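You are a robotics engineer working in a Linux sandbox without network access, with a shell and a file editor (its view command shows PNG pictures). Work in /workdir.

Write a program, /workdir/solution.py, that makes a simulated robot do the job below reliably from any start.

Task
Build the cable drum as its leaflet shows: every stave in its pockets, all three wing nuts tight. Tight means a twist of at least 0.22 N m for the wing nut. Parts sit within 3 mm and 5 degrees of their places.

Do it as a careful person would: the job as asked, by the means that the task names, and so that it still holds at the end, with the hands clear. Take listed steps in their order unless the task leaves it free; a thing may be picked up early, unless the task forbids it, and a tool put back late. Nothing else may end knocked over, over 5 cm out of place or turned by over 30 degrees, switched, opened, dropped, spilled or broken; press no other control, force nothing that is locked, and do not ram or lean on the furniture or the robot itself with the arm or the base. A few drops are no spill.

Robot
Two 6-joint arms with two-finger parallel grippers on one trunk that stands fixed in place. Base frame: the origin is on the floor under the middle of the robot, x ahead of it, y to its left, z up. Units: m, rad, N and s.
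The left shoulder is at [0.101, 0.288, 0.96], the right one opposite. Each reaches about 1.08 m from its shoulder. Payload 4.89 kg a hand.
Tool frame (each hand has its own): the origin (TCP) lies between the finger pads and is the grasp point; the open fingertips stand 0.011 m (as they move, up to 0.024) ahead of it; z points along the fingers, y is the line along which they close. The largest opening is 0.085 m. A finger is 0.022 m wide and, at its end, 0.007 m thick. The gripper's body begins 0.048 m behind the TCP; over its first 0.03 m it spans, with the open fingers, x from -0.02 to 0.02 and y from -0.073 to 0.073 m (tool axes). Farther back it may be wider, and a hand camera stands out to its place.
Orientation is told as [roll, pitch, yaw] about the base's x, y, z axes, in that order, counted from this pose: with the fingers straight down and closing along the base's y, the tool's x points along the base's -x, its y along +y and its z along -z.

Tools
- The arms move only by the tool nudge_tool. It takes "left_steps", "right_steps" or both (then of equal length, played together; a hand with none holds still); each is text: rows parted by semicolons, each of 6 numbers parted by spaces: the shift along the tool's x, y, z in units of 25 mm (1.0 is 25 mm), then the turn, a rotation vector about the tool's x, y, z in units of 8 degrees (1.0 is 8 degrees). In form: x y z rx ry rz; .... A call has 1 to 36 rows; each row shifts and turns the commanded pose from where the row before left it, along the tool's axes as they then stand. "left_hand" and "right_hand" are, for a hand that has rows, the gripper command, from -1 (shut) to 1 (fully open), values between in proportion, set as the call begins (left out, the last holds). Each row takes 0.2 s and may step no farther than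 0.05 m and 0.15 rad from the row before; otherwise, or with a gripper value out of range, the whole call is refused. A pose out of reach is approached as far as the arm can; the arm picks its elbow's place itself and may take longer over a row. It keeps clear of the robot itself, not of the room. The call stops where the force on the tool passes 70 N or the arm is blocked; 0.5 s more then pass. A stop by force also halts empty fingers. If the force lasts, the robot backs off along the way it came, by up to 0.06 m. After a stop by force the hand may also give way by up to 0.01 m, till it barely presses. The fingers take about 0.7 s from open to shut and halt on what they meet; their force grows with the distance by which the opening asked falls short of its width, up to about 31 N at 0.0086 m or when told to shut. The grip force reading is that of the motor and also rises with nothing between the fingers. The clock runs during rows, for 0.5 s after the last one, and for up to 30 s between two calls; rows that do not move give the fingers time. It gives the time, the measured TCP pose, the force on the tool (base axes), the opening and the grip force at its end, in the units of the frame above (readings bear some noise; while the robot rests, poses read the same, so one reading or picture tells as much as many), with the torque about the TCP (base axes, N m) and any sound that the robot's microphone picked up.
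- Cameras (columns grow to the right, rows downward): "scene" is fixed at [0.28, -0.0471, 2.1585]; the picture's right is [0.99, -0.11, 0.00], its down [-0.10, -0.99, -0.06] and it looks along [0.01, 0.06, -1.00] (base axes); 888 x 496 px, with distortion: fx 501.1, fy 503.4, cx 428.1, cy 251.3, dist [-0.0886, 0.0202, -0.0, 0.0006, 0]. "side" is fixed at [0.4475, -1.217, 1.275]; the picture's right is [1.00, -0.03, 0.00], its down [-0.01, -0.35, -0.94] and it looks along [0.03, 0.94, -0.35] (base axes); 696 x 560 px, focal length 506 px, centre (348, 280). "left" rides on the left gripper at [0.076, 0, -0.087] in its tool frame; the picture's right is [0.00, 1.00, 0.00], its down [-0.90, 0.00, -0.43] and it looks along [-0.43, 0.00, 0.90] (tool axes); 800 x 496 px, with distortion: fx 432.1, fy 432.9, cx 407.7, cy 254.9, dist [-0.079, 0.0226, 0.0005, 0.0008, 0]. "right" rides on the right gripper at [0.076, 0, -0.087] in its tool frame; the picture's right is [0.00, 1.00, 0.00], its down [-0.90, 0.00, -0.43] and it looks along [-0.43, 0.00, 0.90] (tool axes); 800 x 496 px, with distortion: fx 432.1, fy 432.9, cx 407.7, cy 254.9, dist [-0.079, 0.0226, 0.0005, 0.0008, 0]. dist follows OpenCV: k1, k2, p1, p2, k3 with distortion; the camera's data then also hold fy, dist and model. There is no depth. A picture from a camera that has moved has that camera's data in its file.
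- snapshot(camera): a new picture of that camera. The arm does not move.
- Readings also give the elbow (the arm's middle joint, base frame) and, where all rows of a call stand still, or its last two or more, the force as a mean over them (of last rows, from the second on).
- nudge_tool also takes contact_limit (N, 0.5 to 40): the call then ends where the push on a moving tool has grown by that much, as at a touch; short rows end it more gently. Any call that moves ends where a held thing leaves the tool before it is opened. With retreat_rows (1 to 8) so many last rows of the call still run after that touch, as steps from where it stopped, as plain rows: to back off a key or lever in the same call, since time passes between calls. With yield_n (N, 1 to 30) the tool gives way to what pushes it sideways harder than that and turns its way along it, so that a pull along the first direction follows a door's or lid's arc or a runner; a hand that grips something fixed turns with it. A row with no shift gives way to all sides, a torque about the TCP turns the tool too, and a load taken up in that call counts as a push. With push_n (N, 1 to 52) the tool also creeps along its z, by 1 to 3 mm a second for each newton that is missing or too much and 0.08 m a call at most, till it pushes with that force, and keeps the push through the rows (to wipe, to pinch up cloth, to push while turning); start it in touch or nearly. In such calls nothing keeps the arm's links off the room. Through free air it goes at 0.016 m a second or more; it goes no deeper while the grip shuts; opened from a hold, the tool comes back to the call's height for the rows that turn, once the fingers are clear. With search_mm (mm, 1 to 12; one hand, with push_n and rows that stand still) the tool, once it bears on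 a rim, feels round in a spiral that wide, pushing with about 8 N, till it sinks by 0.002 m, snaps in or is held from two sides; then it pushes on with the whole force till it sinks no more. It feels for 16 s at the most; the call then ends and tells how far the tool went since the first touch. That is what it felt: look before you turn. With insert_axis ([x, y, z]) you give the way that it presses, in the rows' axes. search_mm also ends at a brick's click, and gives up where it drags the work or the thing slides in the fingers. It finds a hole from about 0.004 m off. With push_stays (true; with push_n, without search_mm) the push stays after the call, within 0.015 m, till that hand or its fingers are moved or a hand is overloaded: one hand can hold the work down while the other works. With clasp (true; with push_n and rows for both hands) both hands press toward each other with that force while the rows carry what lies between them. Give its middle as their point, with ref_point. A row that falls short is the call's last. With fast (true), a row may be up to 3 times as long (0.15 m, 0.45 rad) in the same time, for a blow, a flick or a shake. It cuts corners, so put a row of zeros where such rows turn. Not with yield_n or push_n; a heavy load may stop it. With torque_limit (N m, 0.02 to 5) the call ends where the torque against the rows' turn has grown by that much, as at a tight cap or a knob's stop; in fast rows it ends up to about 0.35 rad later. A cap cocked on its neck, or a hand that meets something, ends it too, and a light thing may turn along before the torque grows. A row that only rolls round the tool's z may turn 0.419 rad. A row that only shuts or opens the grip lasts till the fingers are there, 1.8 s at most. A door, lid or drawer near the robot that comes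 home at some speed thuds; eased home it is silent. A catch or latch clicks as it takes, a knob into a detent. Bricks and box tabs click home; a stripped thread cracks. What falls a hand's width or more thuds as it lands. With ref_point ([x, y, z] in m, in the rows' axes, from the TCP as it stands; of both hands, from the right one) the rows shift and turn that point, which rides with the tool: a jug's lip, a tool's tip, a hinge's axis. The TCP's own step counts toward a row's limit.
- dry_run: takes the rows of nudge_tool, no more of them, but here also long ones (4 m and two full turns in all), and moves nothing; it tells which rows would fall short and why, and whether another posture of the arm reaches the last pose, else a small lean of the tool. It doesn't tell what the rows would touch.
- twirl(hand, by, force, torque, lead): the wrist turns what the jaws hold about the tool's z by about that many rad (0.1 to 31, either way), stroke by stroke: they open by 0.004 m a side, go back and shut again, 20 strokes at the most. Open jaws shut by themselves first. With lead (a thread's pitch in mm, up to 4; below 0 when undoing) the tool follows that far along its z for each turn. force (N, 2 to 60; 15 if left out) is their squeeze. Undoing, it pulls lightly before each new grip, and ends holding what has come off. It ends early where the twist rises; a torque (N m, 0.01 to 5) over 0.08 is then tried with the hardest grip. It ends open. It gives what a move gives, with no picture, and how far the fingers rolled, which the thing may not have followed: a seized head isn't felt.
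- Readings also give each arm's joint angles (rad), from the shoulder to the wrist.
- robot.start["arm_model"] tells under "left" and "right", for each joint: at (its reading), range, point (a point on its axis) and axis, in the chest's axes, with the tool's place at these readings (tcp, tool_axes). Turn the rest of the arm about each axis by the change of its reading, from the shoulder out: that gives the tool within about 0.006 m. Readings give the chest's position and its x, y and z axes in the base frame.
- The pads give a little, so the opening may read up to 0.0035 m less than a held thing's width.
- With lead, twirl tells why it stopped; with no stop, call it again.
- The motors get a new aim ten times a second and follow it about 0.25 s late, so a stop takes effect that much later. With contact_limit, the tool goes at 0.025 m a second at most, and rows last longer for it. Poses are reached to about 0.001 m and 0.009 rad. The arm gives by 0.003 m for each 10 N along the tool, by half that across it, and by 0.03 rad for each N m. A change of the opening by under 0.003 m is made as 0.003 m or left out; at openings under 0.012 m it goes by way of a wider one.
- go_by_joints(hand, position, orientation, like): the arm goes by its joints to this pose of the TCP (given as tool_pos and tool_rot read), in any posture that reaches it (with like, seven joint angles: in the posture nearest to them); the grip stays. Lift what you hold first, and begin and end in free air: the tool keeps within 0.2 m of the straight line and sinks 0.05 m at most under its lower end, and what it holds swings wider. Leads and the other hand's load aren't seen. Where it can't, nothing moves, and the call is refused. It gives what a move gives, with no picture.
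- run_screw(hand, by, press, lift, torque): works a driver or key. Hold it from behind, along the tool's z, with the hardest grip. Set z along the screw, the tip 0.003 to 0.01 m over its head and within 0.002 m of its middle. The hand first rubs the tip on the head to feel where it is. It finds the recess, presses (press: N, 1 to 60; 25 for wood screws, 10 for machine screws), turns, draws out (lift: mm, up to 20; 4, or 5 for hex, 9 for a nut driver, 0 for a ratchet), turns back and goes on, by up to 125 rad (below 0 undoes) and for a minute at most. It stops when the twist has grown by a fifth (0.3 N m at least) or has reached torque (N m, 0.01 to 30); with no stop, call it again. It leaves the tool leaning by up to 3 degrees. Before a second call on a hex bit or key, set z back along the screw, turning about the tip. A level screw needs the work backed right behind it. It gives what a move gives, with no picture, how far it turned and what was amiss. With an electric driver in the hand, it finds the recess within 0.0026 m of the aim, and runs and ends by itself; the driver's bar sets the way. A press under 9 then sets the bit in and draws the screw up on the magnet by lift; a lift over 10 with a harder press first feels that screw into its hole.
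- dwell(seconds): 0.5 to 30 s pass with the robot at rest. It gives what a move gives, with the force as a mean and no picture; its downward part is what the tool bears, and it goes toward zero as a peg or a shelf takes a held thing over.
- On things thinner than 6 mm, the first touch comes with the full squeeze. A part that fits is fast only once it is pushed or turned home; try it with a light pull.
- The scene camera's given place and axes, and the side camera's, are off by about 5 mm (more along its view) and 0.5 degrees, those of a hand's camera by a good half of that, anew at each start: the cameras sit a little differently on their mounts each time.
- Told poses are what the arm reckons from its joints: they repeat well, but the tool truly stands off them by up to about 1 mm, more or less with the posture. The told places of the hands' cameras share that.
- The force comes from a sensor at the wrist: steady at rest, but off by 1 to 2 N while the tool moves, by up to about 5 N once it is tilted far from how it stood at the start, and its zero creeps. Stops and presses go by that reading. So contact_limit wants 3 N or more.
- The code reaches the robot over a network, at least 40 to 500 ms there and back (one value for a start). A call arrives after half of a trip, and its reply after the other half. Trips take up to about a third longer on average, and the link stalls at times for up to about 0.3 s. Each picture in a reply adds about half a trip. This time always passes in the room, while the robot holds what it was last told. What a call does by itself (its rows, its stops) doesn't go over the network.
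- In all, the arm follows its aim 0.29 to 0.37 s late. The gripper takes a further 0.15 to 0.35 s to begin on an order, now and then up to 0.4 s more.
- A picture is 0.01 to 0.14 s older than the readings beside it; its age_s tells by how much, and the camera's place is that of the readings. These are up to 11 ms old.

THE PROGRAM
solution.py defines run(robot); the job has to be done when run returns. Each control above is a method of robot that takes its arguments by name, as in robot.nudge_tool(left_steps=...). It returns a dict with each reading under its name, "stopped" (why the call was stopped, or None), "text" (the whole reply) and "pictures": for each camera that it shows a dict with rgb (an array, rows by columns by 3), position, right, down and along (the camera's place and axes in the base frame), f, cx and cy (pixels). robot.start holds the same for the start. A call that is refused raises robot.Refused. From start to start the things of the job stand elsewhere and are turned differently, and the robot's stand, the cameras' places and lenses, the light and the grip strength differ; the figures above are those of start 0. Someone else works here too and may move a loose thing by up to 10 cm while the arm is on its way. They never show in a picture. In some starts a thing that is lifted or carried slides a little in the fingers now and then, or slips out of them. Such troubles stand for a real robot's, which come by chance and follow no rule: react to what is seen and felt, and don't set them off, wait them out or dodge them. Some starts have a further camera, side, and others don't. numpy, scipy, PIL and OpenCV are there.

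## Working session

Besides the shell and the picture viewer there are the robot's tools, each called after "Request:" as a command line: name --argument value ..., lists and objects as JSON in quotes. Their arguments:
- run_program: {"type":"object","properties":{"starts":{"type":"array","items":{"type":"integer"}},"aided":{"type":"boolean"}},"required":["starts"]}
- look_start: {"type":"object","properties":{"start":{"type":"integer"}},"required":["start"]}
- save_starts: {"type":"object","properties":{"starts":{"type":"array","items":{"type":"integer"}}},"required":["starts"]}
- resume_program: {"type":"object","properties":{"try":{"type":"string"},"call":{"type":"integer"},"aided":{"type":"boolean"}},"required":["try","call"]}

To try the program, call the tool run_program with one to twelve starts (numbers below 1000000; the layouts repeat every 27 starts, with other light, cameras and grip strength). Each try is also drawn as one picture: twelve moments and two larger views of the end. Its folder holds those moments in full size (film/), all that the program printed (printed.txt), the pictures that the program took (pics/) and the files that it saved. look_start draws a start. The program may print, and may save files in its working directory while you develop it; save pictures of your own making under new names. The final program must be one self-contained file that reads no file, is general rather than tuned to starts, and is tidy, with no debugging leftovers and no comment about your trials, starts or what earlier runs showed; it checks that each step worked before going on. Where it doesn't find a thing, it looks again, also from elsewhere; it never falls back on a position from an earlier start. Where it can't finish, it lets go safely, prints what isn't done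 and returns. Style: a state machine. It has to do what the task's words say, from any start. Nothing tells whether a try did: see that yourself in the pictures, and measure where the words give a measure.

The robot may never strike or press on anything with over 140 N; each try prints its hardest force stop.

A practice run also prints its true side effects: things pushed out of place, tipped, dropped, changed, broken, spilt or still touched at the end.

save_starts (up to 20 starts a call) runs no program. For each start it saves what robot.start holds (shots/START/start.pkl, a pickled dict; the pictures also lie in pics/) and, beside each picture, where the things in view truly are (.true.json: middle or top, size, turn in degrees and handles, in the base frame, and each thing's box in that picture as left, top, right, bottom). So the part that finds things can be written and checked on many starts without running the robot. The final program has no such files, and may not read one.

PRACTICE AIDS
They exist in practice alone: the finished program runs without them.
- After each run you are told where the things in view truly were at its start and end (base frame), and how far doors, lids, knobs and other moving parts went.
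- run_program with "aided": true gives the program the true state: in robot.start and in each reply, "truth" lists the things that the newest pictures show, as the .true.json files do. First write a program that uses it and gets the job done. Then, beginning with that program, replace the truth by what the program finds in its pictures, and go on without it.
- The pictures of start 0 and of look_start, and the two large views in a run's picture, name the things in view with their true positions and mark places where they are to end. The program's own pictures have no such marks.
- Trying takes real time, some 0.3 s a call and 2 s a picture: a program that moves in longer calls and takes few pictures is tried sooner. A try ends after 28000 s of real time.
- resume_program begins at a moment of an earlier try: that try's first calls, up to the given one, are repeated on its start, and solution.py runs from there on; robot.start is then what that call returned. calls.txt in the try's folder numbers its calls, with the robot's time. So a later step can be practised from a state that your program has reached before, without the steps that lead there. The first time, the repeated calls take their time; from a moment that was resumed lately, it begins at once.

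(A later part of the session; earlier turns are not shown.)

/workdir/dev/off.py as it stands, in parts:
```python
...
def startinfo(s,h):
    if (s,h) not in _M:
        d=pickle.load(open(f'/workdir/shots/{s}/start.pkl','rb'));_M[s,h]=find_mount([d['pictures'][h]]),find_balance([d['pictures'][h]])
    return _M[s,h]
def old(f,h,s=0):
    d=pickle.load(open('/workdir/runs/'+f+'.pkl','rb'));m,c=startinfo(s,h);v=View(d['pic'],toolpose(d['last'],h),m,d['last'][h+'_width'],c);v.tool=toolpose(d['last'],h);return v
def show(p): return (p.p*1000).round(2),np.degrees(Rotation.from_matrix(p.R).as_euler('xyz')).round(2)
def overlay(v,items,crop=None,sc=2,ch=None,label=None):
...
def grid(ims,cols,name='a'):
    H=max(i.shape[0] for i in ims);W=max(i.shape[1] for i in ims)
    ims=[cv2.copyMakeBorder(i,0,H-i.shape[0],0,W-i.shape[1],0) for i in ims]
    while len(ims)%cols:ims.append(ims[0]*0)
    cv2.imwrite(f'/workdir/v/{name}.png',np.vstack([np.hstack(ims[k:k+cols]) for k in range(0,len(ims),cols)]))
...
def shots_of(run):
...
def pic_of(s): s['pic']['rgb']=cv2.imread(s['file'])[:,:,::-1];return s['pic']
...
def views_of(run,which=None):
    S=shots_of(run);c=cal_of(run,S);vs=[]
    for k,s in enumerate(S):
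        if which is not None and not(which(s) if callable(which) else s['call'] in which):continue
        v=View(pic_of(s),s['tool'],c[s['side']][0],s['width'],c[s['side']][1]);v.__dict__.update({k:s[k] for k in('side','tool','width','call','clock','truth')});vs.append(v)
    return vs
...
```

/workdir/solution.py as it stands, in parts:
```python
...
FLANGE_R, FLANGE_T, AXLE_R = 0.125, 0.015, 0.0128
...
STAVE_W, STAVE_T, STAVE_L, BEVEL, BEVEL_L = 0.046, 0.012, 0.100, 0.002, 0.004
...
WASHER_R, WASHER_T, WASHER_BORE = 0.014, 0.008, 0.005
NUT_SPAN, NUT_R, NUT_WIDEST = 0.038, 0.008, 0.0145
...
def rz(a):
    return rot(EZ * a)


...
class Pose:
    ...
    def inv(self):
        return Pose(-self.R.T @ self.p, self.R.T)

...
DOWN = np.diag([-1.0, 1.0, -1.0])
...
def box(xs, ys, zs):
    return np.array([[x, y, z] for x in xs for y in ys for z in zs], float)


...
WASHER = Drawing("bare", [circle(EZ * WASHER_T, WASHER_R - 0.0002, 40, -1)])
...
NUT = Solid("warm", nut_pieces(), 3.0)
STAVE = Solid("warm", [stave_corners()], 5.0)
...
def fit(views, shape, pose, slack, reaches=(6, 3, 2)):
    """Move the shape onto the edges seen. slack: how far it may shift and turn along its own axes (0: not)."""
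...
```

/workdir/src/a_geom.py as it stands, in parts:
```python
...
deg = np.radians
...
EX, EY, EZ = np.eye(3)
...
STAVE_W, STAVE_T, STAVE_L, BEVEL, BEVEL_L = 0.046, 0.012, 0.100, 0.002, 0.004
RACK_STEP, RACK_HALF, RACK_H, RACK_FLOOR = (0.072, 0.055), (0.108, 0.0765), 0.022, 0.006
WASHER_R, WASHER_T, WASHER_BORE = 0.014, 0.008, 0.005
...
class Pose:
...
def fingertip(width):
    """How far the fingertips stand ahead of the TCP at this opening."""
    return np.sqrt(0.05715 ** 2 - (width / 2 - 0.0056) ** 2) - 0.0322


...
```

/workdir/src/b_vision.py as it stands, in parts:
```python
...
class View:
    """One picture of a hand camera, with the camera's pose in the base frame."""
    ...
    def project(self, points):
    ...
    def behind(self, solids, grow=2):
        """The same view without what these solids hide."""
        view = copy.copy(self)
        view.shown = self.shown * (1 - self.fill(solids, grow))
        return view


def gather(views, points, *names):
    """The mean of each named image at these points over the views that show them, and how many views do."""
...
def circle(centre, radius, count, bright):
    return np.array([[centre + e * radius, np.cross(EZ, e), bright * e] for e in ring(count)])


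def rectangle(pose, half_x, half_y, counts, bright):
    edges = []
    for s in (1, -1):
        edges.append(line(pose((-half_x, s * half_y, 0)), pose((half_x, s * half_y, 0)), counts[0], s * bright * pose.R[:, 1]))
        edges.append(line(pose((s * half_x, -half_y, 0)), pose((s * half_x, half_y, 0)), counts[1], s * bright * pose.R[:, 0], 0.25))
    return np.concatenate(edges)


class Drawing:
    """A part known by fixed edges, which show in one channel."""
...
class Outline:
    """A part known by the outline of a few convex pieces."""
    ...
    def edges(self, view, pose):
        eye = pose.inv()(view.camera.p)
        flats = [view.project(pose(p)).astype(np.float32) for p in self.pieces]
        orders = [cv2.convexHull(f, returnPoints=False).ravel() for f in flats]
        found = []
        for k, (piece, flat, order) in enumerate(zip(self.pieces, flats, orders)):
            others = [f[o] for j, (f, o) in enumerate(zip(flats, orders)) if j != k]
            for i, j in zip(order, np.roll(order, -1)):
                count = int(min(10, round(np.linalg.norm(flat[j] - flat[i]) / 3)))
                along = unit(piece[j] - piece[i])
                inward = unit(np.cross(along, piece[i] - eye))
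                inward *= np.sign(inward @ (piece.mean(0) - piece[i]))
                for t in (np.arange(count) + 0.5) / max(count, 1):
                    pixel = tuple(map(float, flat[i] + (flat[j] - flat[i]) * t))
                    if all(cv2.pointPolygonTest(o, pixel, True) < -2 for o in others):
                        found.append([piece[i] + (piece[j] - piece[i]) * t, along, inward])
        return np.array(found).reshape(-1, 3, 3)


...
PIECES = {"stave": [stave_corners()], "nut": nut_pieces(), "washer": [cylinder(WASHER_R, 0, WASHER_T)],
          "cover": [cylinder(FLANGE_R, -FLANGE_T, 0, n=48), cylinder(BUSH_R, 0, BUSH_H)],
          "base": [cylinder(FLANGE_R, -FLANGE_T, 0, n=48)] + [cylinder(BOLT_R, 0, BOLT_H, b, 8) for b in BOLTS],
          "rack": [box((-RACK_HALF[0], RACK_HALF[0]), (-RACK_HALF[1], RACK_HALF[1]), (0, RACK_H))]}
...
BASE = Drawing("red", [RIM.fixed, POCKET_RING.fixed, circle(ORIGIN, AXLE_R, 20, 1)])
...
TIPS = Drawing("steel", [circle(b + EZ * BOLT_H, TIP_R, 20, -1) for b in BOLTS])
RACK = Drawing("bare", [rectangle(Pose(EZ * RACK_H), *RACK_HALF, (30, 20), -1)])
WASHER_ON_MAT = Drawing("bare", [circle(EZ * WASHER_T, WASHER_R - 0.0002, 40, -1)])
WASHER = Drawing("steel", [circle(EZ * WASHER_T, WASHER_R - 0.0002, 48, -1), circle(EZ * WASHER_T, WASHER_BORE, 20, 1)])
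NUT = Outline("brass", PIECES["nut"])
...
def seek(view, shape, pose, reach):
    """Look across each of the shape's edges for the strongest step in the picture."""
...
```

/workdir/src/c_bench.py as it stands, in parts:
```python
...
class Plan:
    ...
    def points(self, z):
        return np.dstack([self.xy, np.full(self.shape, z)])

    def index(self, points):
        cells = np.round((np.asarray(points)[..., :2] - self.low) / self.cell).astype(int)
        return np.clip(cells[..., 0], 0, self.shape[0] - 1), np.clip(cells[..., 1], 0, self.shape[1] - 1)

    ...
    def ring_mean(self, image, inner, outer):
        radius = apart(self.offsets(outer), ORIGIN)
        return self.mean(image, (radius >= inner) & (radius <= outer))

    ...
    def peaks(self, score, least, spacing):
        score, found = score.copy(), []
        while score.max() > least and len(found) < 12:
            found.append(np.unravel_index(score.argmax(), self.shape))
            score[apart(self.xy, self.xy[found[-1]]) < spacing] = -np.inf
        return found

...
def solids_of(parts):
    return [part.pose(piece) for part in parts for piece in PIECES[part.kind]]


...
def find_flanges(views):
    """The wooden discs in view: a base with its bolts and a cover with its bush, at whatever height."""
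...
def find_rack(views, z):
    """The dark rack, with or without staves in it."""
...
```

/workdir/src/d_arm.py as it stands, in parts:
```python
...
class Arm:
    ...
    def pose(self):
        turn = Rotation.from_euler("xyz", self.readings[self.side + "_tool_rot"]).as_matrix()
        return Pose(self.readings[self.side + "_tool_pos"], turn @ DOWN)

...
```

View /workdir/v/a.png

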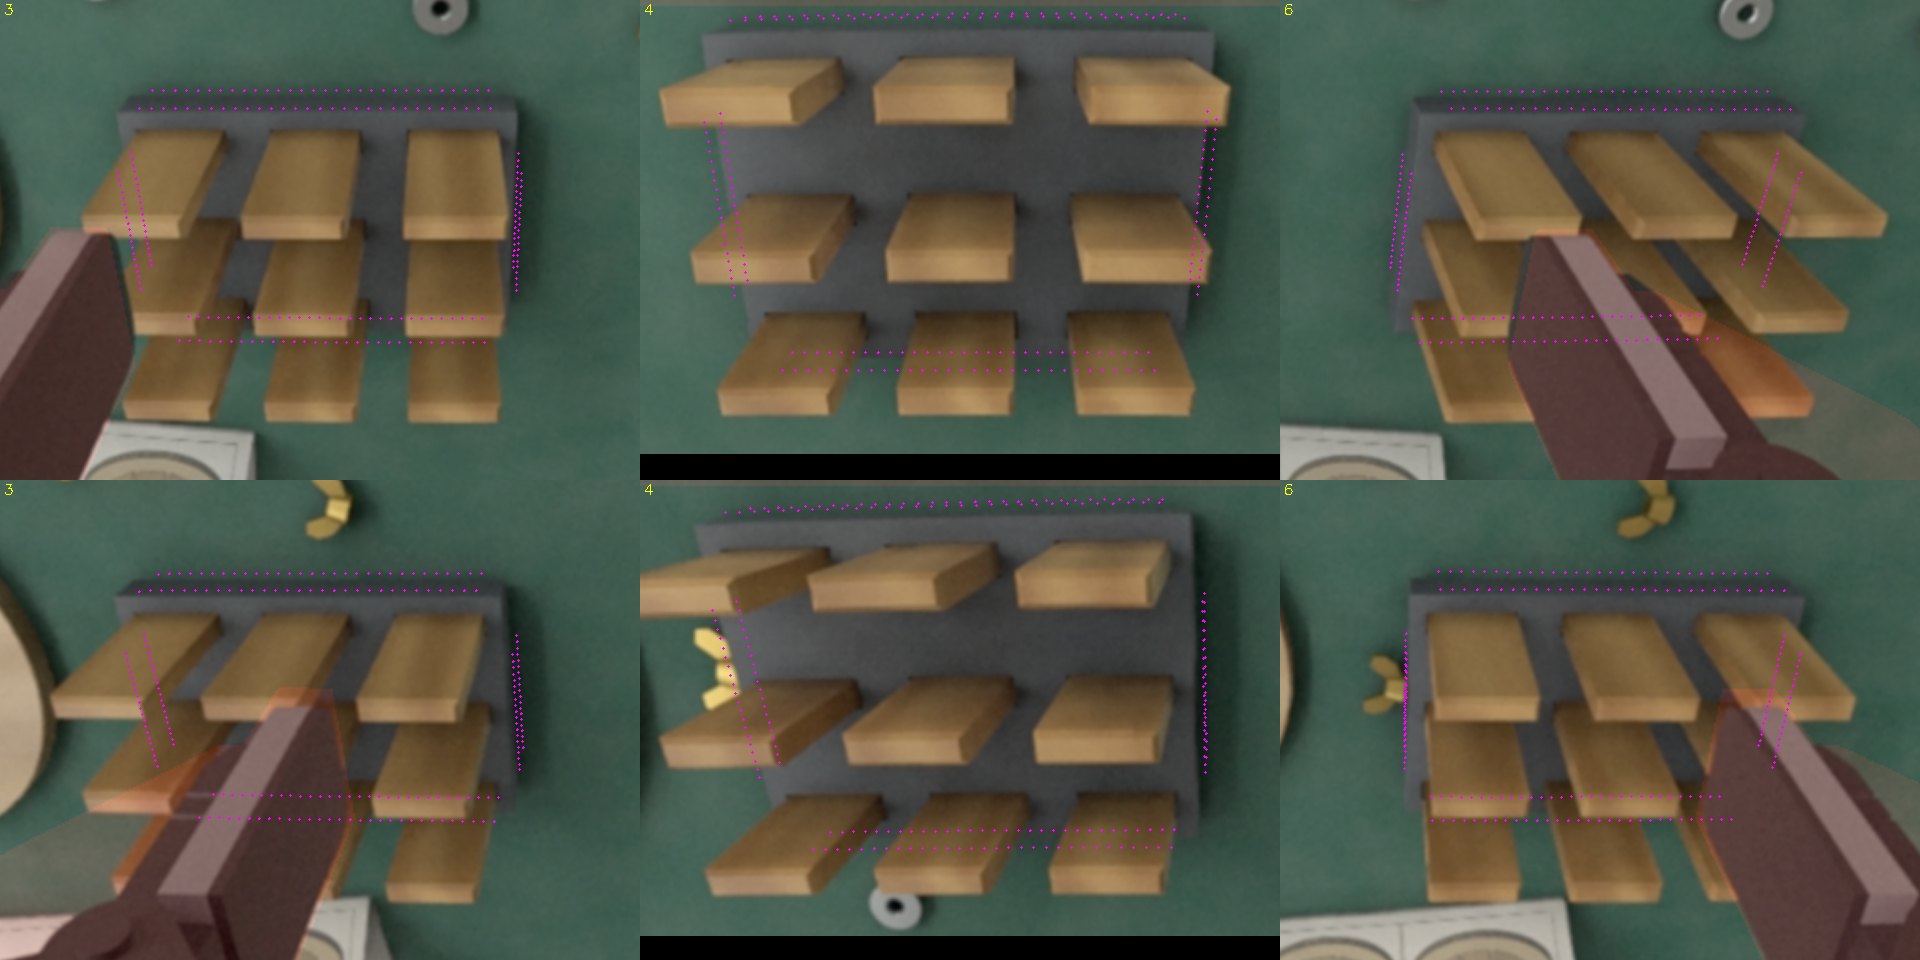

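```bash
cd /workdir && cat > /tmp/t4.py <<'E'
exec(open('/workdir/dev/off.py').read())
from scipy.optimize import least_squares
data=[]
for s in (1,2,4,5,6,7,11,12):
    vs=views_of(f'009_start{s}')[3:]
    R=Pose([0.875,0.335 if s in(11,12) else 0.235,0.74],rz(np.pi/2))
    st=solids_of([Part('stave',R@q) for q in SLOTS])
    P=np.array([.103,.072,.018])
    for v in vs:
        v=v.behind(st)
        sh=Outline('bare',[box((-P[0],P[0]),(-P[1],P[1]),(0,P[2]))])
        p,q,n,c=seek(v,sh,R,5)
        v2=copy.copy(v);v2.images=v2.rgb=v2.shown=None
        if len(p): data.append((v2,R,p/P,q,n))
def res(P): return np.concatenate([((v.project(R(p*P))-q)*n).sum(1) for v,R,p,q,n in data])
r=least_squares(res,P,loss='cauchy',f_scale=0.7,x_scale=0.001);print(r.x,np.median(np.abs(r.fun)),len(r.fun))
vs=views_of('009_start11');F=find_flanges(vs);z=F['base'].p[2]-FLANGE_T
R=find_rack([v.behind(solids_of([Part(k,p) for k,p in F.items()])) for v in vs],z);print(show(R))
big=[Part(k,p) for k,p in F.items()]+[Part('rack',R)]+[Part('stave',R@q) for q in SLOTS]
V=[v.behind(solids_of(big)) for v in vs]
mat, grey, warm, cnt = gather(V, PLAN.points(z + WASHER_T), "is_mat", "is_grey", "is_warm")
c=PLAN.index([.752,.4]);print(PLAN.ring_mean(grey, 0.0065, 0.0125)[c],PLAN.ring_mean(grey, 0.016, 0.02)[c],PLAN.ring_mean(mat, 0.016, 0.022)[c])
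f=fit(V, WASHER_ON_MAT, Pose([.752,.4, z]), (0.004, 0.004, 0, 0, 0, 0));print(show(f.pose),f[1:])
score = (PLAN.ring_mean(grey, 0.0065, 0.0125) - PLAN.ring_mean(grey, 0.016, 0.02)) * (PLAN.ring_mean(mat, 0.016, 0.022) > 0.35)
print([(PLAN.xy[c],score[c].round(2)) for c in PLAN.peaks(score,0.4,0.025)])
cv2.imwrite('v/a.png',cv2.resize((np.dstack([grey,mat,warm])*255).astype(np.uint8)[::-1,::-1],None,fx=2,fy=2))
E
python3 /tmp/t4.py
```

```text
[0.105  0.071  0.0211] 0.6846051254191288 732
(array([877.78, 331.2 , 738.72]), array([ 0.  ,  0.  , 90.77]))
0.9861654 0.086992815 0.9413744
(array([750.49, 399.07, 738.72]), array([0., 0., 0.])) (0.5875, 47)
[(array([0.678, 0.262]), np.float32(0.97)), (array([0.75 , 0.398]), np.float32(0.96)), (array([0.732, 0.224]), np.float32(0.94)), (array([ 1.27 , -0.504]), np.float32(0.54)), (array([ 1.182, -0.468]), np.float32(0.5)), (array([ 1.234, -0.484]), np.float32(0.49)), (array([ 1.02 , -0.134]), np.float32(0.46)), (array([ 1.284, -0.324]), np.float32(0.42)), (array([1.054, 0.264]), np.float32(0.41))]
```

View /workdir/v/a.png

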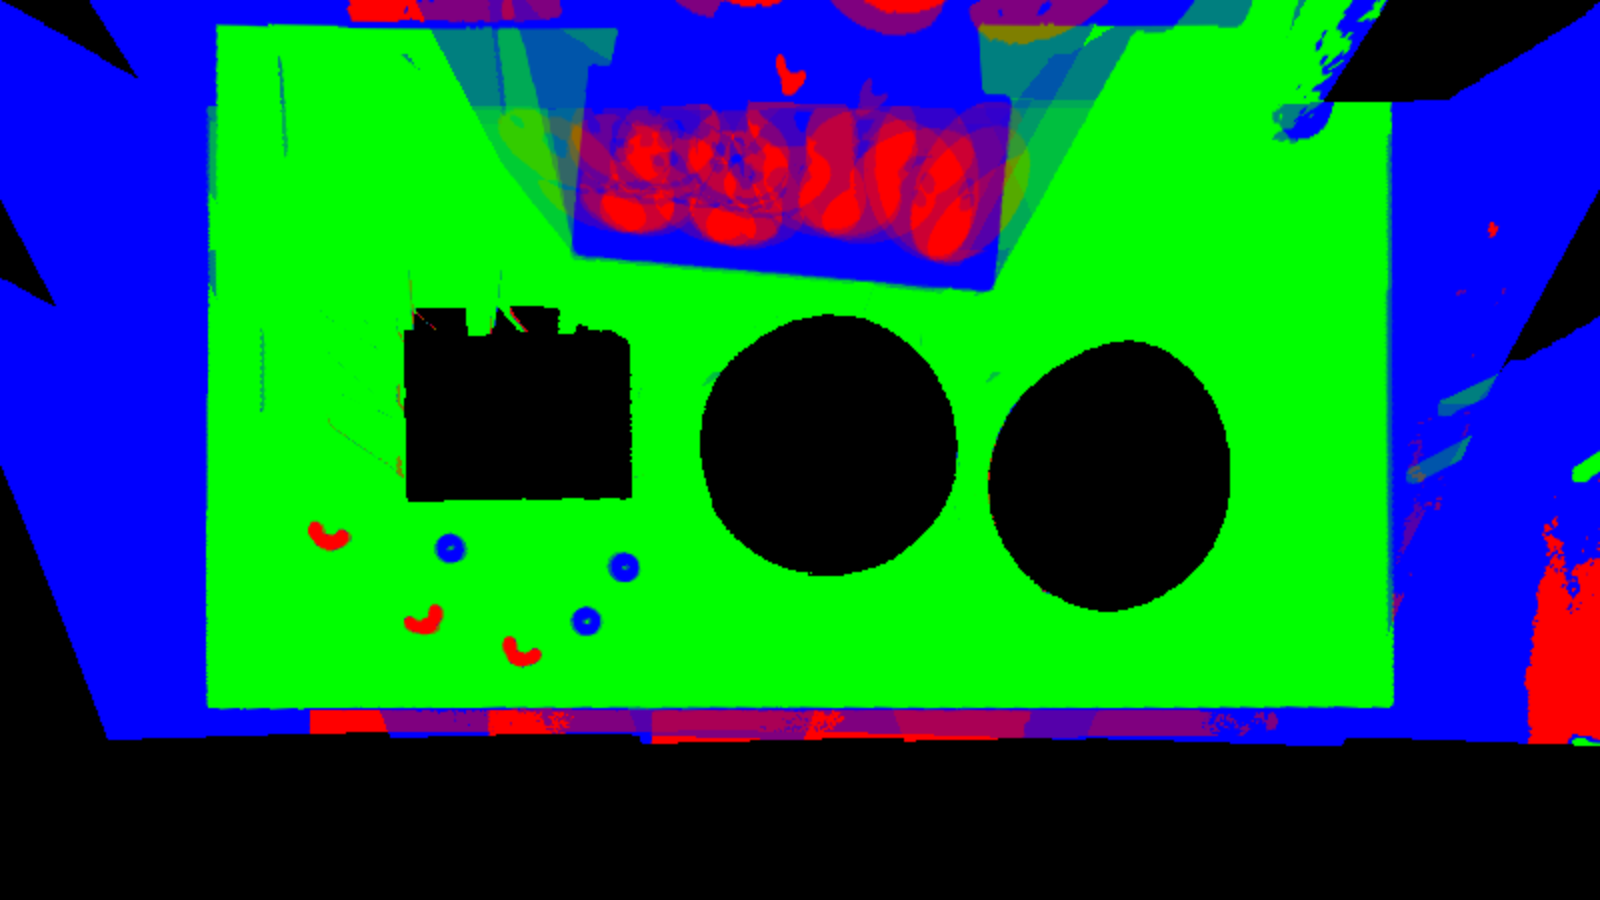

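```bash
cd /workdir && python3 - <<'E'
import re
p='src/a_geom.py';s=open(p).read()
s=s.replace("(0.108, 0.0765), 0.022, 0.006","(0.105, 0.071), 0.021, 0.006")
open(p,'w').write(s)
p='src/b_vision.py';s=open(p).read()
s=s.replace('''RACK = Drawing("bare", [rectangle(Pose(EZ * RACK_H), *RACK_HALF, (30, 20), -1)])
WASHER_ON_MAT = Drawing("bare", [circle(EZ * WASHER_T, WASHER_R - 0.0002, 40, -1)])
''','''RACK = Outline("bare", PIECES["rack"])
WASHER_ON_MAT = Outline("bare", PIECES["washer"])
''')
s=s.replace("count = int(min(10, round(np.linalg.norm(flat[j] - flat[i]) / 3)))","count = int(min(16, np.ceil(np.linalg.norm(flat[j] - flat[i]) / 4 - 0.3)))")
open(p,'w').write(s)
E
cat > /tmp/t5.py <<'E'
exec(open('/workdir/dev/off.py').read())
B=Pose([0.735,-0.0127,0.755],rz(deg(305.5+90-90)))
ims=[]
v=old('005_start0/hover0','left')
for a in range(0,120,10):
    f=fit([v],BASE,Pose(B.p,rz(deg(305.5+a))),(.003,.003,0,0,0,.03));print(a,show(f.pose),f[1:])
E
python3 /tmp/t5.py; cat runs/008_start0/printed.txt | cut -c1-220 | head -70
```

```text
0 (array([735.16, -13.63, 755.  ]), array([  0.  ,   0.  , -52.72])) (0.3277310924369748, 78)
10 (array([734.94, -13.54, 755.  ]), array([  0.  ,   0.  , -42.92])) (0.7907949790794979, 189)
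20 (array([735.1, -13.6, 755. ]), array([  0.  ,   0.  , -35.47])) (0.3459915611814346, 82)
30 (array([735.18, -13.79, 755.  ]), array([  0.  ,   0.  , -24.48])) (0.30416666666666664, 73)
40 (array([735.17, -13.6 , 755.  ]), array([  0.  ,   0.  , -12.75])) (0.3277310924369748, 78)
50 (array([734.94, -13.54, 755.  ]), array([ 0.  ,  0.  , -2.92])) (0.799163179916318, 191)
60 (array([735.1, -13.6, 755. ]), array([0. , 0. , 4.6])) (0.3474576271186441, 82)
70 (array([735.18, -13.78, 755.  ]), array([ 0.  ,  0.  , 15.55])) (0.3125, 75)
80 (array([735.16, -13.68, 755.  ]), array([ 0.  ,  0.  , 27.32])) (0.3319327731092437, 79)
90 (array([734.94, -13.54, 755.  ]), array([ 0.  ,  0.  , 37.08])) (0.7907949790794979, 189)
100 (array([735.1 , -13.61, 755.  ]), array([ 0.  ,  0.  , 44.64])) (0.3559322033898305, 84)
110 (array([735.18, -13.76, 755.  ]), array([ 0.  ,  0.  , 55.44])) (0.30416666666666664, 73)
d 0.001 base [ 0.0002  0.0007 -0.0028] [712.3  31.4 903.7] [0.0, -0.002, 1.405] F [1.2, 0.9, 0.1] T [-0.1, 0.13, 0.0] w 0.038 31.2 t 290.9 stopped in row 4 (left hand): the force on the tool changed 
d 0.0017 base [ 0.0009 -0.0003 -0.0004] [713.2  30.3 906.1] [0.007, -0.002, 1.396] F [-0.7, 0.7, 1.0] T [0.01, 0.08, 0.01] w 0.038 30.5 t 294.2 stopped in row 3 (left hand): the force on the tool changed 
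d 0.0024 base [0.0021 0.0005 0.0001] [714.1  31.2 906.6] [-0.002, -0.001, 1.396] F [0.8, 0.2, 0.3] T [-0.05, 0.1, 0.0] w 0.038 30.9 t 297.5 stopped in row 3 (left hand): the force on the tool changed 
d 0.0032 base [ 0.0034 -0.0001  0.0002] [715.5  30.9 906.7] [-0.002, 0.007, 1.395] F [-0.3, 0.5, 0.1] T [-0.12, -0.03, 0.0] w 0.038 31.3 t 300.7 stopped in row 3 (left hand): the force on the tool changed 
d 0 base [-0.0001  0.0006 -0.003 ] [712.   31.3 903.5] [0.001, -0.002, 1.396] F [1.0, -0.2, 0.4] T [0.02, 0.16, 0.02] w 0.038 31.2 t 304.1 stopped in row 4 (left hand): the force on the tool changed 
roll -1.7567131716361941
fwd0 [711.8  30.5 903.1] [0.003, -0.002, -1.751] F [-0.1, -2.5, -0.4] T [-0.05, 0.04, 0.04] w 0.038 30.7 t 307.4 None
   grip [712.   31.1 902.3] [0.002, -0.007, 1.393] F [0.8, -0.2, 0.2] T [0.02, 0.07, 0.02] w 0.038 31.2 t 313.3 None
fwd1 [711.7  30.5 901.6] [0.003, -0.002, -1.747] F [0.3, -2.7, -0.6] T [-0.07, 0.01, 0.04] w 0.038 31.3 t 315.6 None
   grip [711.9  31.1 901.7] [-0.004, -0.004, 1.398] F [0.5, -0.1, -0.6] T [0.04, 0.1, -0.01] w 0.038 30.9 t 321.6 None
fwd2 [711.8  30.9 901. ] [0.0, -0.002, -1.749] F [1.3, -2.5, -0.5] T [-0.08, 0.11, 0.03] w 0.038 31.0 t 324.3 None
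   grip [711.7  30.7 901.4] [-0.002, 0.002, 1.396] F [0.5, 0.6, -0.1] T [-0.05, 0.04, 0.01] w 0.038 30.8 t 330.3 None
fwd3 [712.1  31.5 900.6] [-0.001, 0.0, -1.747] F [0.0, 0.8, -0.4] T [0.0, -0.03, 0.03] w 0.038 30.5 t 332.6 None
   grip [711.9  31.  900.9] [0.0, 0.0, 1.395] F [0.3, 0.8, 2.0] T [-0.07, 0.07, -0.01] w 0.038 30.3 t 339.5 None
fwd4 [711.9  30.7 900.3] [0.0, 0.0, -1.747] F [0.4, 0.0, -0.6] T [0.0, 0.09, 0.03] w 0.038 30.3 t 342.1 None
   grip [711.9  31.  900.4] [-0.002, 0.0, 1.391] F [0.5, 0.7, -0.3] T [-0.1, 0.04, -0.03] w 0.038 30.4 t 348.6 None
fwd5 [712.   30.9 899.7] [-0.004, -0.002, -1.744] F [0.6, 0.8, -0.5] T [-0.12, 0.1, 0.02] w 0.038 30.5 t 351.7 None
   grip [712.  32. 900.] [0.0, 0.004, 1.395] F [0.6, 0.0, -0.7] T [0.0, 0.08, -0.03] w 0.038 30.7 t 358.1 None
fwd6 [711.8  30.4 899.4] [0.002, -0.002, -1.749] F [-0.3, -1.9, -0.7] T [-0.1, -0.14, 0.05] w 0.038 30.6 t 361.6 None
   grip [712.1  31.4 898.8] [0.003, 0.0, 1.395] F [-1.7, 0.6, 0.2] T [-0.01, 0.14, -0.01] w 0.038 31.0 t 367.5 None
fwd7 [711.8  30.5 898.5] [0.003, -0.002, -1.75] F [0.7, -2.4, 0.3] T [-0.08, 0.12, 0.03] w 0.038 31.1 t 370.6 None
   grip [711.9  31.2 897.9] [0.002, -0.002, 1.396] F [0.5, 0.4, -1.0] T [-0.04, 0.03, 0.02] w 0.038 30.7 t 377.2 None
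fwd8 [711.9  30.9 897.4] [0.003, -0.002, -1.749] F [1.0, -2.7, -0.9] T [-0.03, 0.05, 0.04] w 0.038 30.7 t 379.5 None
   grip [712.1  31.4 898.1] [0.005, 0.0, 1.394] F [1.0, 0.6, -0.8] T [-0.07, 0.14, 0.0] w 0.038 30.7 t 386.1 None
fwd9 [711.8  30.6 897.5] [-0.002, 0.0, -1.749] F [0.6, -3.0, -0.5] T [-0.03, 0.16, 0.04] w 0.038 30.4 t 388.4 None
   grip [711.9  31.4 896.9] [0.002, -0.004, 1.391] F [0.6, 0.5, -0.6] T [-0.09, 0.08, -0.02] w 0.038 30.8 t 394.9 None
fwd10 [711.8  30.7 896.3] [0.004, 0.0, -1.749] F [0.6, -2.8, -0.9] T [-0.06, 0.05, 0.03] w 0.038 30.5 t 397.6 None
   grip [711.6  31.7 896.5] [-0.005, 0.005, 1.393] F [0.3, 0.6, 0.0] T [-0.06, 0.06, -0.03] w 0.038 31.2 t 403.4 None
step [711.7  31.7 896.4] [-0.006, 0.005, 1.276] F [1.2, 1.0, -0.9] T [-0.15, 0.1, 0.03] w 0.038 31.1 t 404.5 None
step [711.8  31.6 896.4] [-0.005, 0.005, 1.159] F [1.0, 0.4, -0.2] T [-0.06, 0.09, 0.04] w 0.038 30.5 t 405.5 None
step [711.8  31.6 896.4] [-0.005, 0.004, 1.04] F [0.6, 0.1, -0.8] T [-0.07, 0.03, 0.02] w 0.038 30.4 t 406.6 None
step [711.9  31.5 896.3] [-0.004, 0.0, 0.917] F [0.3, 0.4, -0.2] T [-0.17, 0.02, 0.04] w 0.038 30.9 t 407.7 None
step [711.9  31.5 896.3] [-0.003, 0.0, 0.796] F [0.5, 0.2, -0.9] T [-0.05, 0.07, 0.04] w 0.038 30.4 t 408.7 None
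step [712.   31.4 896.3] [-0.002, 0.0, 0.677] F [0.8, 0.3, 0.0] T [-0.07, 0.12, 0.03] w 0.038 30.4 t 409.8 None
step [712.1  31.4 896.2] [-0.002, 0.002, 0.558] F [0.9, 0.7, -1.0] T [-0.09, 0.14, 0.04] w 0.038 31.1 t 410.8 None
step [712.   31.3 896.2] [-0.002, -0.004, 0.44] F [0.7, 0.1, -0.4] T [-0.06, 0.07, 0.03] w 0.038 31.2 t 411.9 None
step [712.   31.2 896.2] [-0.002, -0.005, 0.313] F [0.7, 0.4, -0.9] T [-0.09, 0.04, 0.03] w 0.038 30.4 t 413.0 None
step [712.   31.2 896.1] [-0.004, -0.007, 0.194] F [0.6, 0.4, -0.2] T [-0.11, 0.06, 0.04] w 0.038 30.7 t 414.0 None
step [712.   31.1 896.1] [-0.005, -0.007, 0.079] F [0.1, 0.4, -0.4] T [-0.07, 0.02, 0.04] w 0.038 31.0 t 415.1 None
step [712.   31.1 896.1] [-0.005, -0.009, -0.042] F [0.3, 0.2, -0.6] T [-0.1, 0.03, 0.03] w 0.038 30.8 t 416.1 None
step [712.1  31.1 896. ] [-0.007, -0.002, -0.162] F [0.2, 0.4, -0.7] T [-0.08, 0.08, 0.02] w 0.038 30.6 t 418.1 None
step [712.2  30.9 896. ] [-0.007, -0.001, -0.281] F [0.6, 0.1, -3.5] T [-0.05, 0.09, 0.03] w 0.038 30.4 t 419.1 None
step [712.1  30.8 896. ] [-0.005, -0.003, -0.401] F [0.1, 0.3, -3.9] T [-0.29, 0.13, 0.05] w 0.038 30.6 t 420.2 None
step [712.1  30.8 896. ] [-0.005, -0.003, -0.445] F [-0.1, 0.3, -4.1] T [-0.04, 0.06, 0.05] w 0.038 30.4 t 421.2 None
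step [712.1  30.8 896. ] [-0.005, -0.004, -0.48] F [-0.2, 0.9, -3.8] T [-0.1, 0.03, 0.05] w 0.038 30.9 t 422.3 None
step [712.1  30.8 896. ] [-0.005, -0.004, -0.526] F [-0.3, 0.5, -3.6] T [-0.08, 0.03, 0.03] w 0.038 30.0 t 423.4 None
step [712.1  30.7 895.9] [-0.005, -0.004, -0.642] F [-0.1, 0.2, -4.1] T [-0.04, 0.06, 0.02] w 0.038 31.1 t 424.4 None
step [712.1  30.6 895.9] [-0.003, -0.004, -0.763] F [0.0, 0.2, -4.1] T [-0.19, 0.12, 0.05] w 0.038 30.5 t 425.5 None
step [712.1  30.6 895.9] [-0.004, -0.003, -0.806] F [-0.5, 0.0, -3.8] T [0.01, 0.02, 0.05] w 0.038 30.6 t 426.5 None
step [712.1  30.6 895.9] [-0.004, -0.003, -0.845] F [0.1, 0.2, -4.1] T [-0.02, 0.09, 0.05] w 0.038 30.7 t 427.6 None
step [712.1  30.6 895.9] [-0.003, -0.003, -0.881] F [0.0, 0.1, -3.9] T [0.01, 0.09, 0.06] w 0.038 31.1 t 428.6 None
step [712.   30.5 895.9] [-0.002, -0.002, -0.923] F [0.2, 0.4, -3.4] T [-0.18, 0.19, 0.05] w 0.038 31.2 t 429.7 None
step [712.   30.6 895.9] [-0.002, -0.005, -0.962] F [0.4, 0.0, -4.2] T [-0.02, 0.08, 0.06] w 0.038 30.9 t 430.8 None
step [712.   30.6 895.9] [-0.002, -0.004, -1.004] F [-0.7, -0.1, -3.9] T [0.0, -0.03, 0.06] w 0.038 30.5 t 431.8 None
step [711.9  30.5 895.9] [-0.002, -0.003, -1.047] F [-0.2, 0.3, -3.8] T [-0.06, 0.03, 0.07] w 0.038 30.6 t 432.9 None
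step [711.9  30.5 895.9] [-0.002, -0.003, -1.082] F [0.0, 0.6, -4.2] T [-0.09, 0.08, 0.07] w 0.038 30.7 t 433.9 None
step [711.9  30.5 895.8] [0.0, -0.003, -1.124] F [-0.3, 0.1, -3.9] T [-0.06, 0.0, 0.07] w 0.038 31.1 t 435.0 None
step [711.9  30.5 895.8] [0.0, -0.005, -1.164] F [0.6, 0.0, -4.3] T [-0.1, 0.13, 0.09] w 0.038 30.5 t 436.1 None
step [711.9  30.5 895.8] [-0.002, -0.005, -1.206] F [0.4, 0.2, -3.4] T [-0.1, 0.17, 0.09] w 0.038 31.4 t 437.1 None
step [711.9  30.6 895.8] [-0.001, -0.007, -1.248] F [0.1, 0.0, -4.7] T [-0.09, 0.06, 0.08] w 0.038 30.6 t 438.2 None
step [711.8  30.5 895.8] [0.0, -0.005, -1.285] F [0.8, -2.2, -3.5] T [-0.2, 0.23, 0.09] w 0.038 30.5 t 439.3 None
step [711.8  30.6 895.8] [0.0, -0.007, -1.325] F [-0.2, -3.2, -3.6] T [-0.05, 0.0, 0.08] w 0.038 31.0 t 440.4 None
step [711.8  30.6 895.8] [0.002, -0.009, -1.366] F [0.6, -3.1, -3.9] T [-0.04, 0.09, 0.1] w 0.038 30.7 t 441.5 None
step [711.8  30.6 895.8] [0.002, -0.005, -1.407] F [-0.9, -3.5, -3.7] T [0.03, -0.09, 0.09] w 0.038 30.4 t 442.5 None
step [711.8  30.6 895.8] [0.002, -0.005, -1.447] F [-0.2, 0.5, -3.3] T [-0.11, 0.09, 0.09] w 0.038 30.5 t 443.6 None
step [711.8  30.6 895.8] [0.0, -0.005, -1.482] F [0.3, 0.2, -4.2] T [-0.11, 0.13, 0.08] w 0.038 31.1 t 444.6 None
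step [711.8  30.6 895.8] [0.0, -0.005, -1.523] F [0.6, 0.5, -3.9] T [-0.04, 0.13, 0.1] w 0.038 30.8 t 445.7 None
step [711.7  30.6 895.8] [0.0, -0.005, -1.562] F [0.0, 0.3, -4.1] T [-0.04, 0.03, 0.09] w 0.038 30.6 t 446.8 None
step [711.7  30.6 895.7] [0.0, -0.005, -1.604] F [-0.1, 0.3, -2.9] T [-0.03, 0.27, 0.12] w 0.038 30.7 t 447.9 None
step [711.7  30.7 895.7] [0.0, -0.007, -1.644] F [-0.7, -0.1, -3.7] T [0.01, 0.0, 0.11] w 0.038 30.7 t 449.0 None
```

```bash
cd /workdir && cat > /tmp/t5.py <<'E'
exec(open('/workdir/dev/off.py').read())
ims=[]
for s in (0,17):
  for k in range(9):
    v=old(f'005_start{s}/hover{k}','left',s)
    held=Pose(EZ*STAVE_L/2,DOWN)
    out=[]
    for ch in ('brass','red','colour'):
        f=fit([v],Outline(ch,PIECES['stave']),v.tool@held,(.003,0.0003,.003,0.003,.05,0.01),(5,3,2));h=v.tool.inv()@f.pose
        out.append(f"{ch} bottom {(h(-EZ*.05)*1000).round(1)} tilt {np.degrees(np.arcsin(h.R[0,2])):.1f} {f.support:.2f} {f.count}")
        if ch=='brass':F=f
    print(s,k,' | '.join(out))
    if k in(0,3,5,8): ims.append(overlay(v,[(STAVE,F.pose)],crop=(290,150,530,440),sc=2,label=k))
grid(ims,4)
E
python3 /tmp/t5.py
```

```text
0 0 brass bottom [-0.3 -0.1 99.7] tilt -0.3 0.85 46 | red bottom [ 0.4 -0.1 99.2] tilt -0.4 0.85 45 | colour bottom [ 0.4 -0.1 99.1] tilt -0.3 0.82 45
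0 1 brass bottom [ 0.2 -0.  98.1] tilt -0.7 0.75 41 | red bottom [-0.   0.  98.4] tilt -0.3 0.36 19 | colour bottom [ -0.8  -0.1 100.7] tilt 0.0 0.73 38
0 2 brass bottom [-0.7 -0.1 98.8] tilt 0.1 0.76 41 | red bottom [-0.1 -0.1 98.4] tilt -0.0 0.60 33 | colour bottom [-0.1 -0.2 98.6] tilt -0.1 0.89 47
0 3 brass bottom [-0.5 -0.1 99.1] tilt 0.3 0.66 35 | red bottom [ 0.3 -0.1 98.8] tilt -0.3 0.79 42 | colour bottom [ 0.3 -0.1 98.7] tilt -0.2 0.83 44
0 4 brass bottom [ 0.  -0.1 98.8] tilt -0.2 0.60 32 | red bottom [-0.1 -0.1 98.8] tilt -0.1 0.81 44 | colour bottom [-0.1 -0.  98.8] tilt -0.1 0.83 44
0 5 brass bottom [ 0.1 -0.1 99.2] tilt -0.7 0.62 32 | red bottom [ 1.3 -0.1 98.8] tilt -0.8 0.26 14 | colour bottom [ 0.  -0.1 99.5] tilt -0.5 0.63 33
0 6 brass bottom [ 2.8  0.1 98.4] tilt -2.7 0.37 20 | red bottom [-0.9 -0.1 98.7] tilt 0.2 0.34 18 | colour bottom [ 2.8 -0.  98.6] tilt -2.7 0.50 26
0 7 brass bottom [-0.5  0.1 99.4] tilt -0.3 0.47 25 | red bottom [-0.7  0.1 99.1] tilt 0.1 0.32 17 | colour bottom [-0.4  0.  99.3] tilt -0.2 0.50 26
0 8 brass bottom [ 0.1 -0.  98.9] tilt -1.0 0.45 24 | red bottom [-0.6 -0.  98.3] tilt 0.1 0.39 21 | colour bottom [ 2.  -0.  98.2] tilt -1.8 0.60 32
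17 0 brass bottom [ 0.3  0.  99.6] tilt -0.8 0.90 45 | red bottom [ 0.4 -0.  99.4] tilt -0.3 0.33 17 | colour bottom [ 0.3  0.  99.9] tilt -0.6 0.92 48
17 1 brass bottom [ 0.7 -0.1 99.4] tilt -0.5 0.75 39 | red bottom [ 0.7 -0.1 99.9] tilt -0.6 0.44 23 | colour bottom [ 0.8 -0.1 99.6] tilt -0.4 0.85 44
17 2 brass bottom [ -0.1  -0.  101.5] tilt 0.6 0.56 29 | red bottom [  0.8  -0.  101.7] tilt -0.2 0.67 35 | colour bottom [  0.8   0.  101.8] tilt -0.3 0.92 48
17 3 brass bottom [ 0.1 -0.2 99.6] tilt 0.1 0.85 44 | red bottom [ 1.1 -0.1 99.4] tilt -0.6 0.71 37 | colour bottom [ 1.1 -0.2 99.5] tilt -0.6 0.90 47
17 4 brass bottom [-0.5 -0.1 98.4] tilt 1.0 0.66 35 | red bottom [ 0.3 -0.2 99.3] tilt -0.4 0.92 49 | colour bottom [ 0.3 -0.2 99.3] tilt -0.4 0.96 51
17 5 brass bottom [ 0.7 -0.1 99.3] tilt -0.7 0.62 32 | red bottom [ 0.7 -0.  99.4] tilt -0.4 0.23 12 | colour bottom [ 0.6 -0.1 99.7] tilt -0.6 0.67 35
17 6 brass bottom [ -1.9   0.  100.8] tilt 1.4 0.63 32 | red bottom [  0.9  -0.  100. ] tilt -0.2 0.23 12 | colour bottom [  0.8   0.1 100.6] tilt -0.6 0.65 34
17 7 brass bottom [ -0.6  -0.1 100. ] tilt -0.3 0.35 18 | red bottom [  2.6  -0.  100.4] tilt -1.7 0.17 9 | colour bottom [  3.8   0.1 100.7] tilt -2.6 0.45 24
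17 8 brass bottom [ 1.8 -0.  99.2] tilt 0.3 0.52 27 | red bottom [  1.2   0.  100.5] tilt -0.5 0.39 20 | colour bottom [  1.3  -0.1 100.1] tilt -0.2 0.59 30
```

View /workdir/v/a.png

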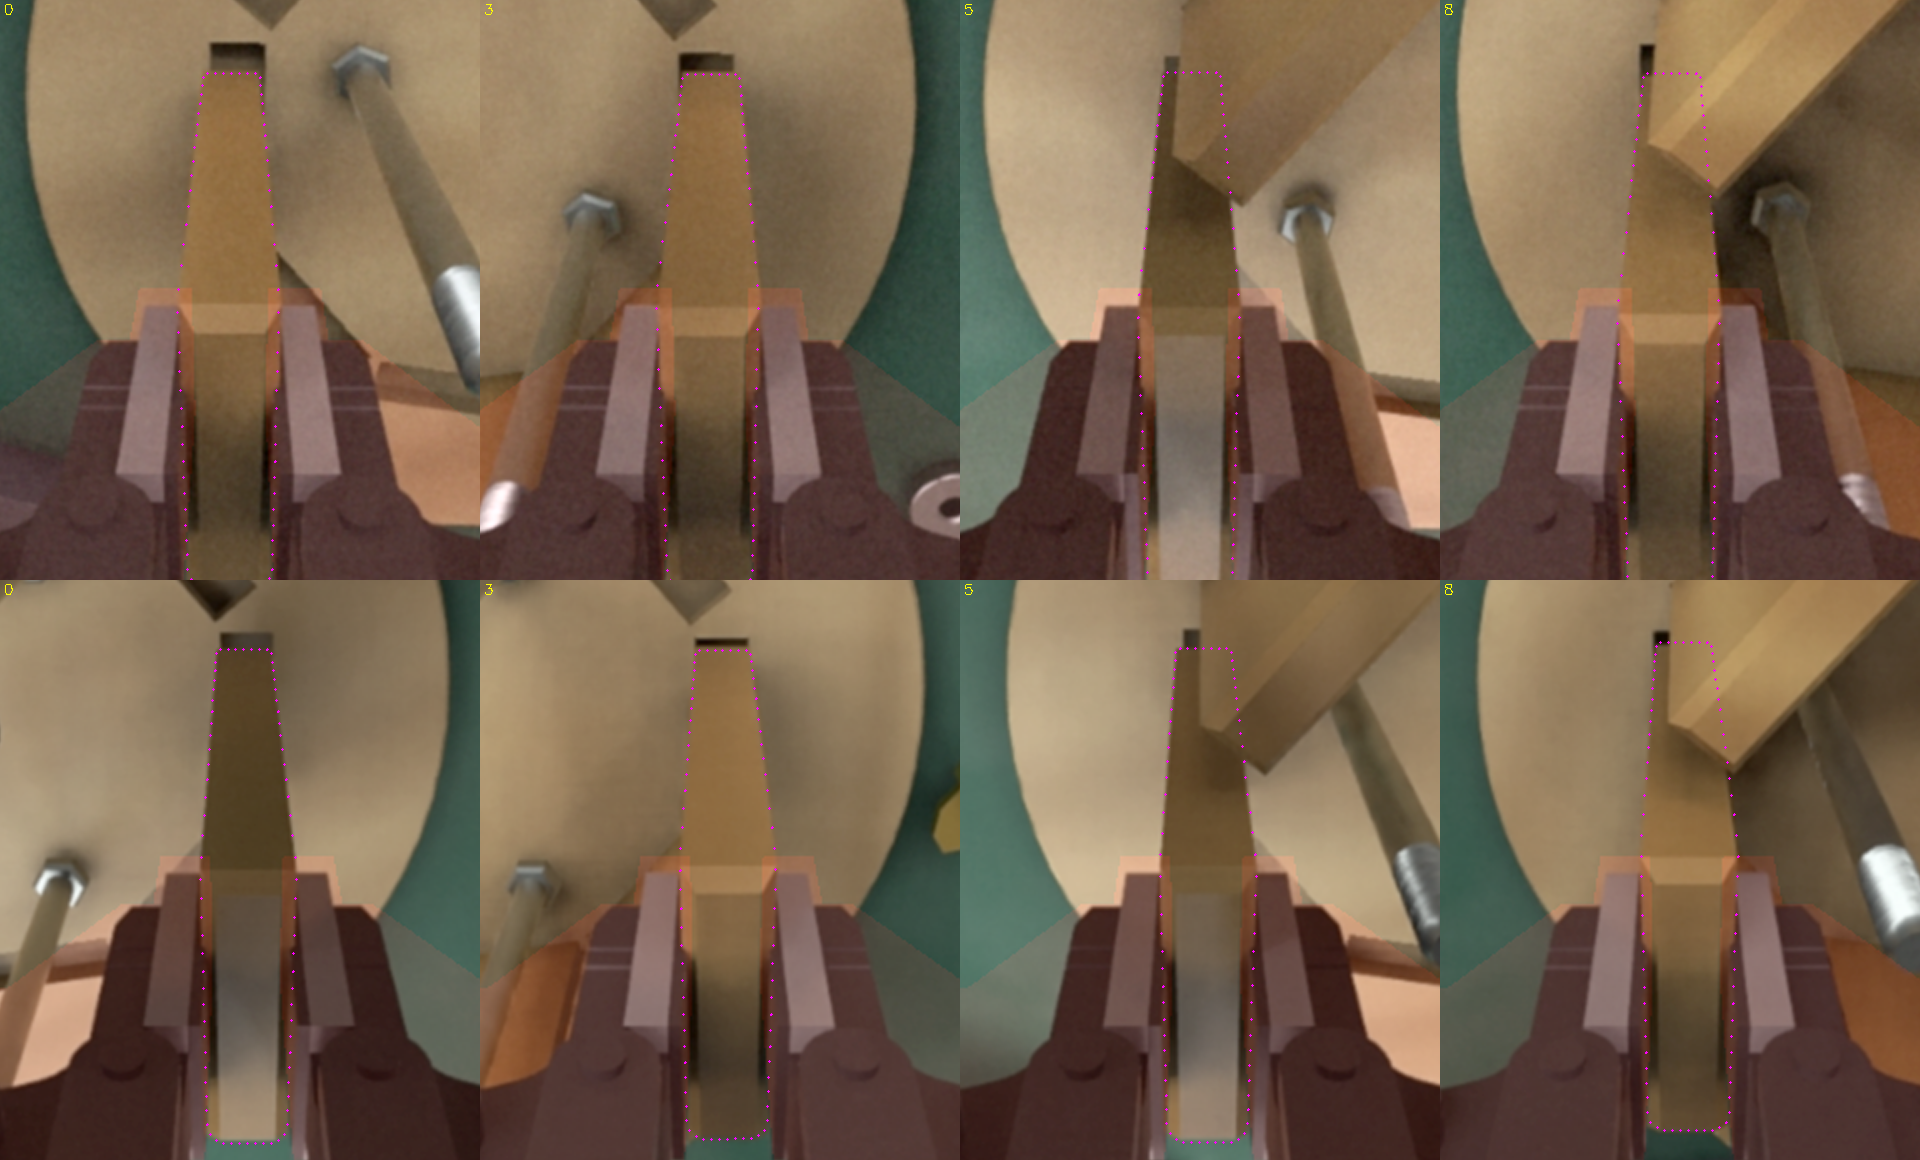

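```bash
cd /workdir && cat > /tmp/t6.py <<'E'
exec(open('/workdir/dev/off.py').read())
ims=[]
m,b=startinfo(0,'left')
S=shots_of('007_start0')
vs=[]
for s in S:
    v=View(pic_of(s),s['tool'],m,s['width'],b);v.tool=s['tool'];vs.append(v)
held=Pose(EZ*(0.0095+fingertip(NUT_SPAN)),DOWN@rz(np.pi/2))
B=Pose([0.712,0.0305,0.872])
for k,v in enumerate(vs):
    g=v.tool@held if k<7 else Pose([.712,.0305,.862],(v.tool@held).R)
    f=fit([v],NUT,g,(.001,.003,.003,.1,.02,.03),(5,3,2));h=v.tool.inv()@f.pose
    t=fit([v.behind([f.pose(p) for p in PIECES['nut']],1)],TIP,B,(.003,.003,0,0,0,0),(6,3,2))
    print(k,v.tool.p,'nut',*show(h),round(f.support,2),f.count,'tip',show(t.pose)[0],round(t.support,2),t.count)
    if k in (2,3,4,5,6,len(vs)-1): ims.append(overlay(v,[(NUT,f.pose),(TIP,t.pose)],crop=(280,200,540,380),sc=2.4,label=k))
for k in range(5):
    v=old(f'006_start0/w{k}','left');print('w',k,v.tool.p)
    held=Pose(EZ*(0.001+fingertip(0.028)),DOWN)
    f=fit([v],WASHER,v.tool@held,(.003,.001,0.001,0.02,.1,0),(5,3,2));h=v.tool.inv()@f.pose;print(*show(h),f[1:])
    if k>0: ims.append(overlay(v,[(WASHER,f.pose)],crop=(280,200,540,380),sc=2.4,label=k))
for k in(3,4):ims.append(overlay(vs[k],[],crop=(280,200,540,380),sc=2.4,ch=['brass','steel'][k-3]))
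grid(ims,3)
E
python3 /tmp/t6.py
```

```text
0 [0.6504 0.2598 0.821 ] nut [ 0.    0.   32.86] [-180.    0.   90.] 0.0 0 tip [712.   30.5 872. ] 0.0 0
1 [0.6498 0.2603 0.7724] nut [ 1.07 -0.39 31.84] [-177.76    0.12   89.88] 0.73 72 tip [712.   30.5 872. ] 0.0 0
2 [0.6495 0.2591 0.9398] nut [ 1.08  0.16 31.34] [-178.81    0.67   90.9 ] 0.68 52 tip [712.   30.5 872. ] 0.0 0
3 [0.7109 0.0305 0.9334] nut [ 0.82 -0.05 32.33] [-176.99    0.07   90.63] 0.73 56 tip [712.35  30.35 872.  ] 0.67 16
4 [0.7124 0.0302 0.9248] nut [ 1.68  0.04 31.02] [-175.98   -0.07   90.74] 0.61 46 tip [712.41  30.29 872.  ] 0.76 16
5 [0.7123 0.0303 0.9075] nut [ 0.48  0.13 32.78] [-177.69    0.27   90.92] 0.66 51 tip [712.   30.5 872. ] 0.0 0
6 [0.7122 0.0305 0.9021] nut [ 0.42 -0.04 32.96] [-177.62    0.03   90.1 ] 0.75 58 tip [712.   30.5 872. ] 0.0 0
7 [0.7116 0.0308 0.9008] nut [-2.02 -0.34 37.  ] [172.98   0.41  89.83] 0.33 29 tip [712.   30.5 872. ] 0.0 0
8 [0.7114 0.031  0.8977] nut [-0.32  0.01 33.38] [-179.47    0.01   89.65] 0.76 71 tip [712.   30.5 872. ] 0.0 0
9 [0.7113 0.0311 0.8938] nut [ 0.74 -0.07 30.5 ] [-179.31    0.1    90.11] 0.47 16 tip [712.   30.5 872. ] 0.0 0
10 [0.711  0.0314 0.9241] nut [-0.98  0.1  62.04] [179.92   0.09  90.2 ] 0.06 4 tip [712.   30.5 872. ] 0.0 0
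w 0 [0.7052 0.1791 0.8094]
[ 2.38 -0.17 25.56] [ 179.99   -0.36 -180.  ] (0.014705882352941176, 1)
w 1 [0.7057 0.179  0.9403]
[-1.11 -0.38 25.23] [179.85   1.44 180.  ] (0.42592592592592593, 23)
w 2 [ 0.7082 -0.0131  0.9829]
[-0.55 -0.15 25.44] [ 179.95   -0.77 -180.  ] (0.6666666666666666, 36)
w 3 [0.7112 0.033  0.9014]
[-1.34  0.   25.37] [ 179.93   -0.79 -180.  ] (0.6296296296296297, 34)
w 4 [0.7104 0.0331 0.9454]
[-0.71  0.18 25.34] [ 179.98   -3.98 -180.  ] (0.10294117647058823, 7)
```

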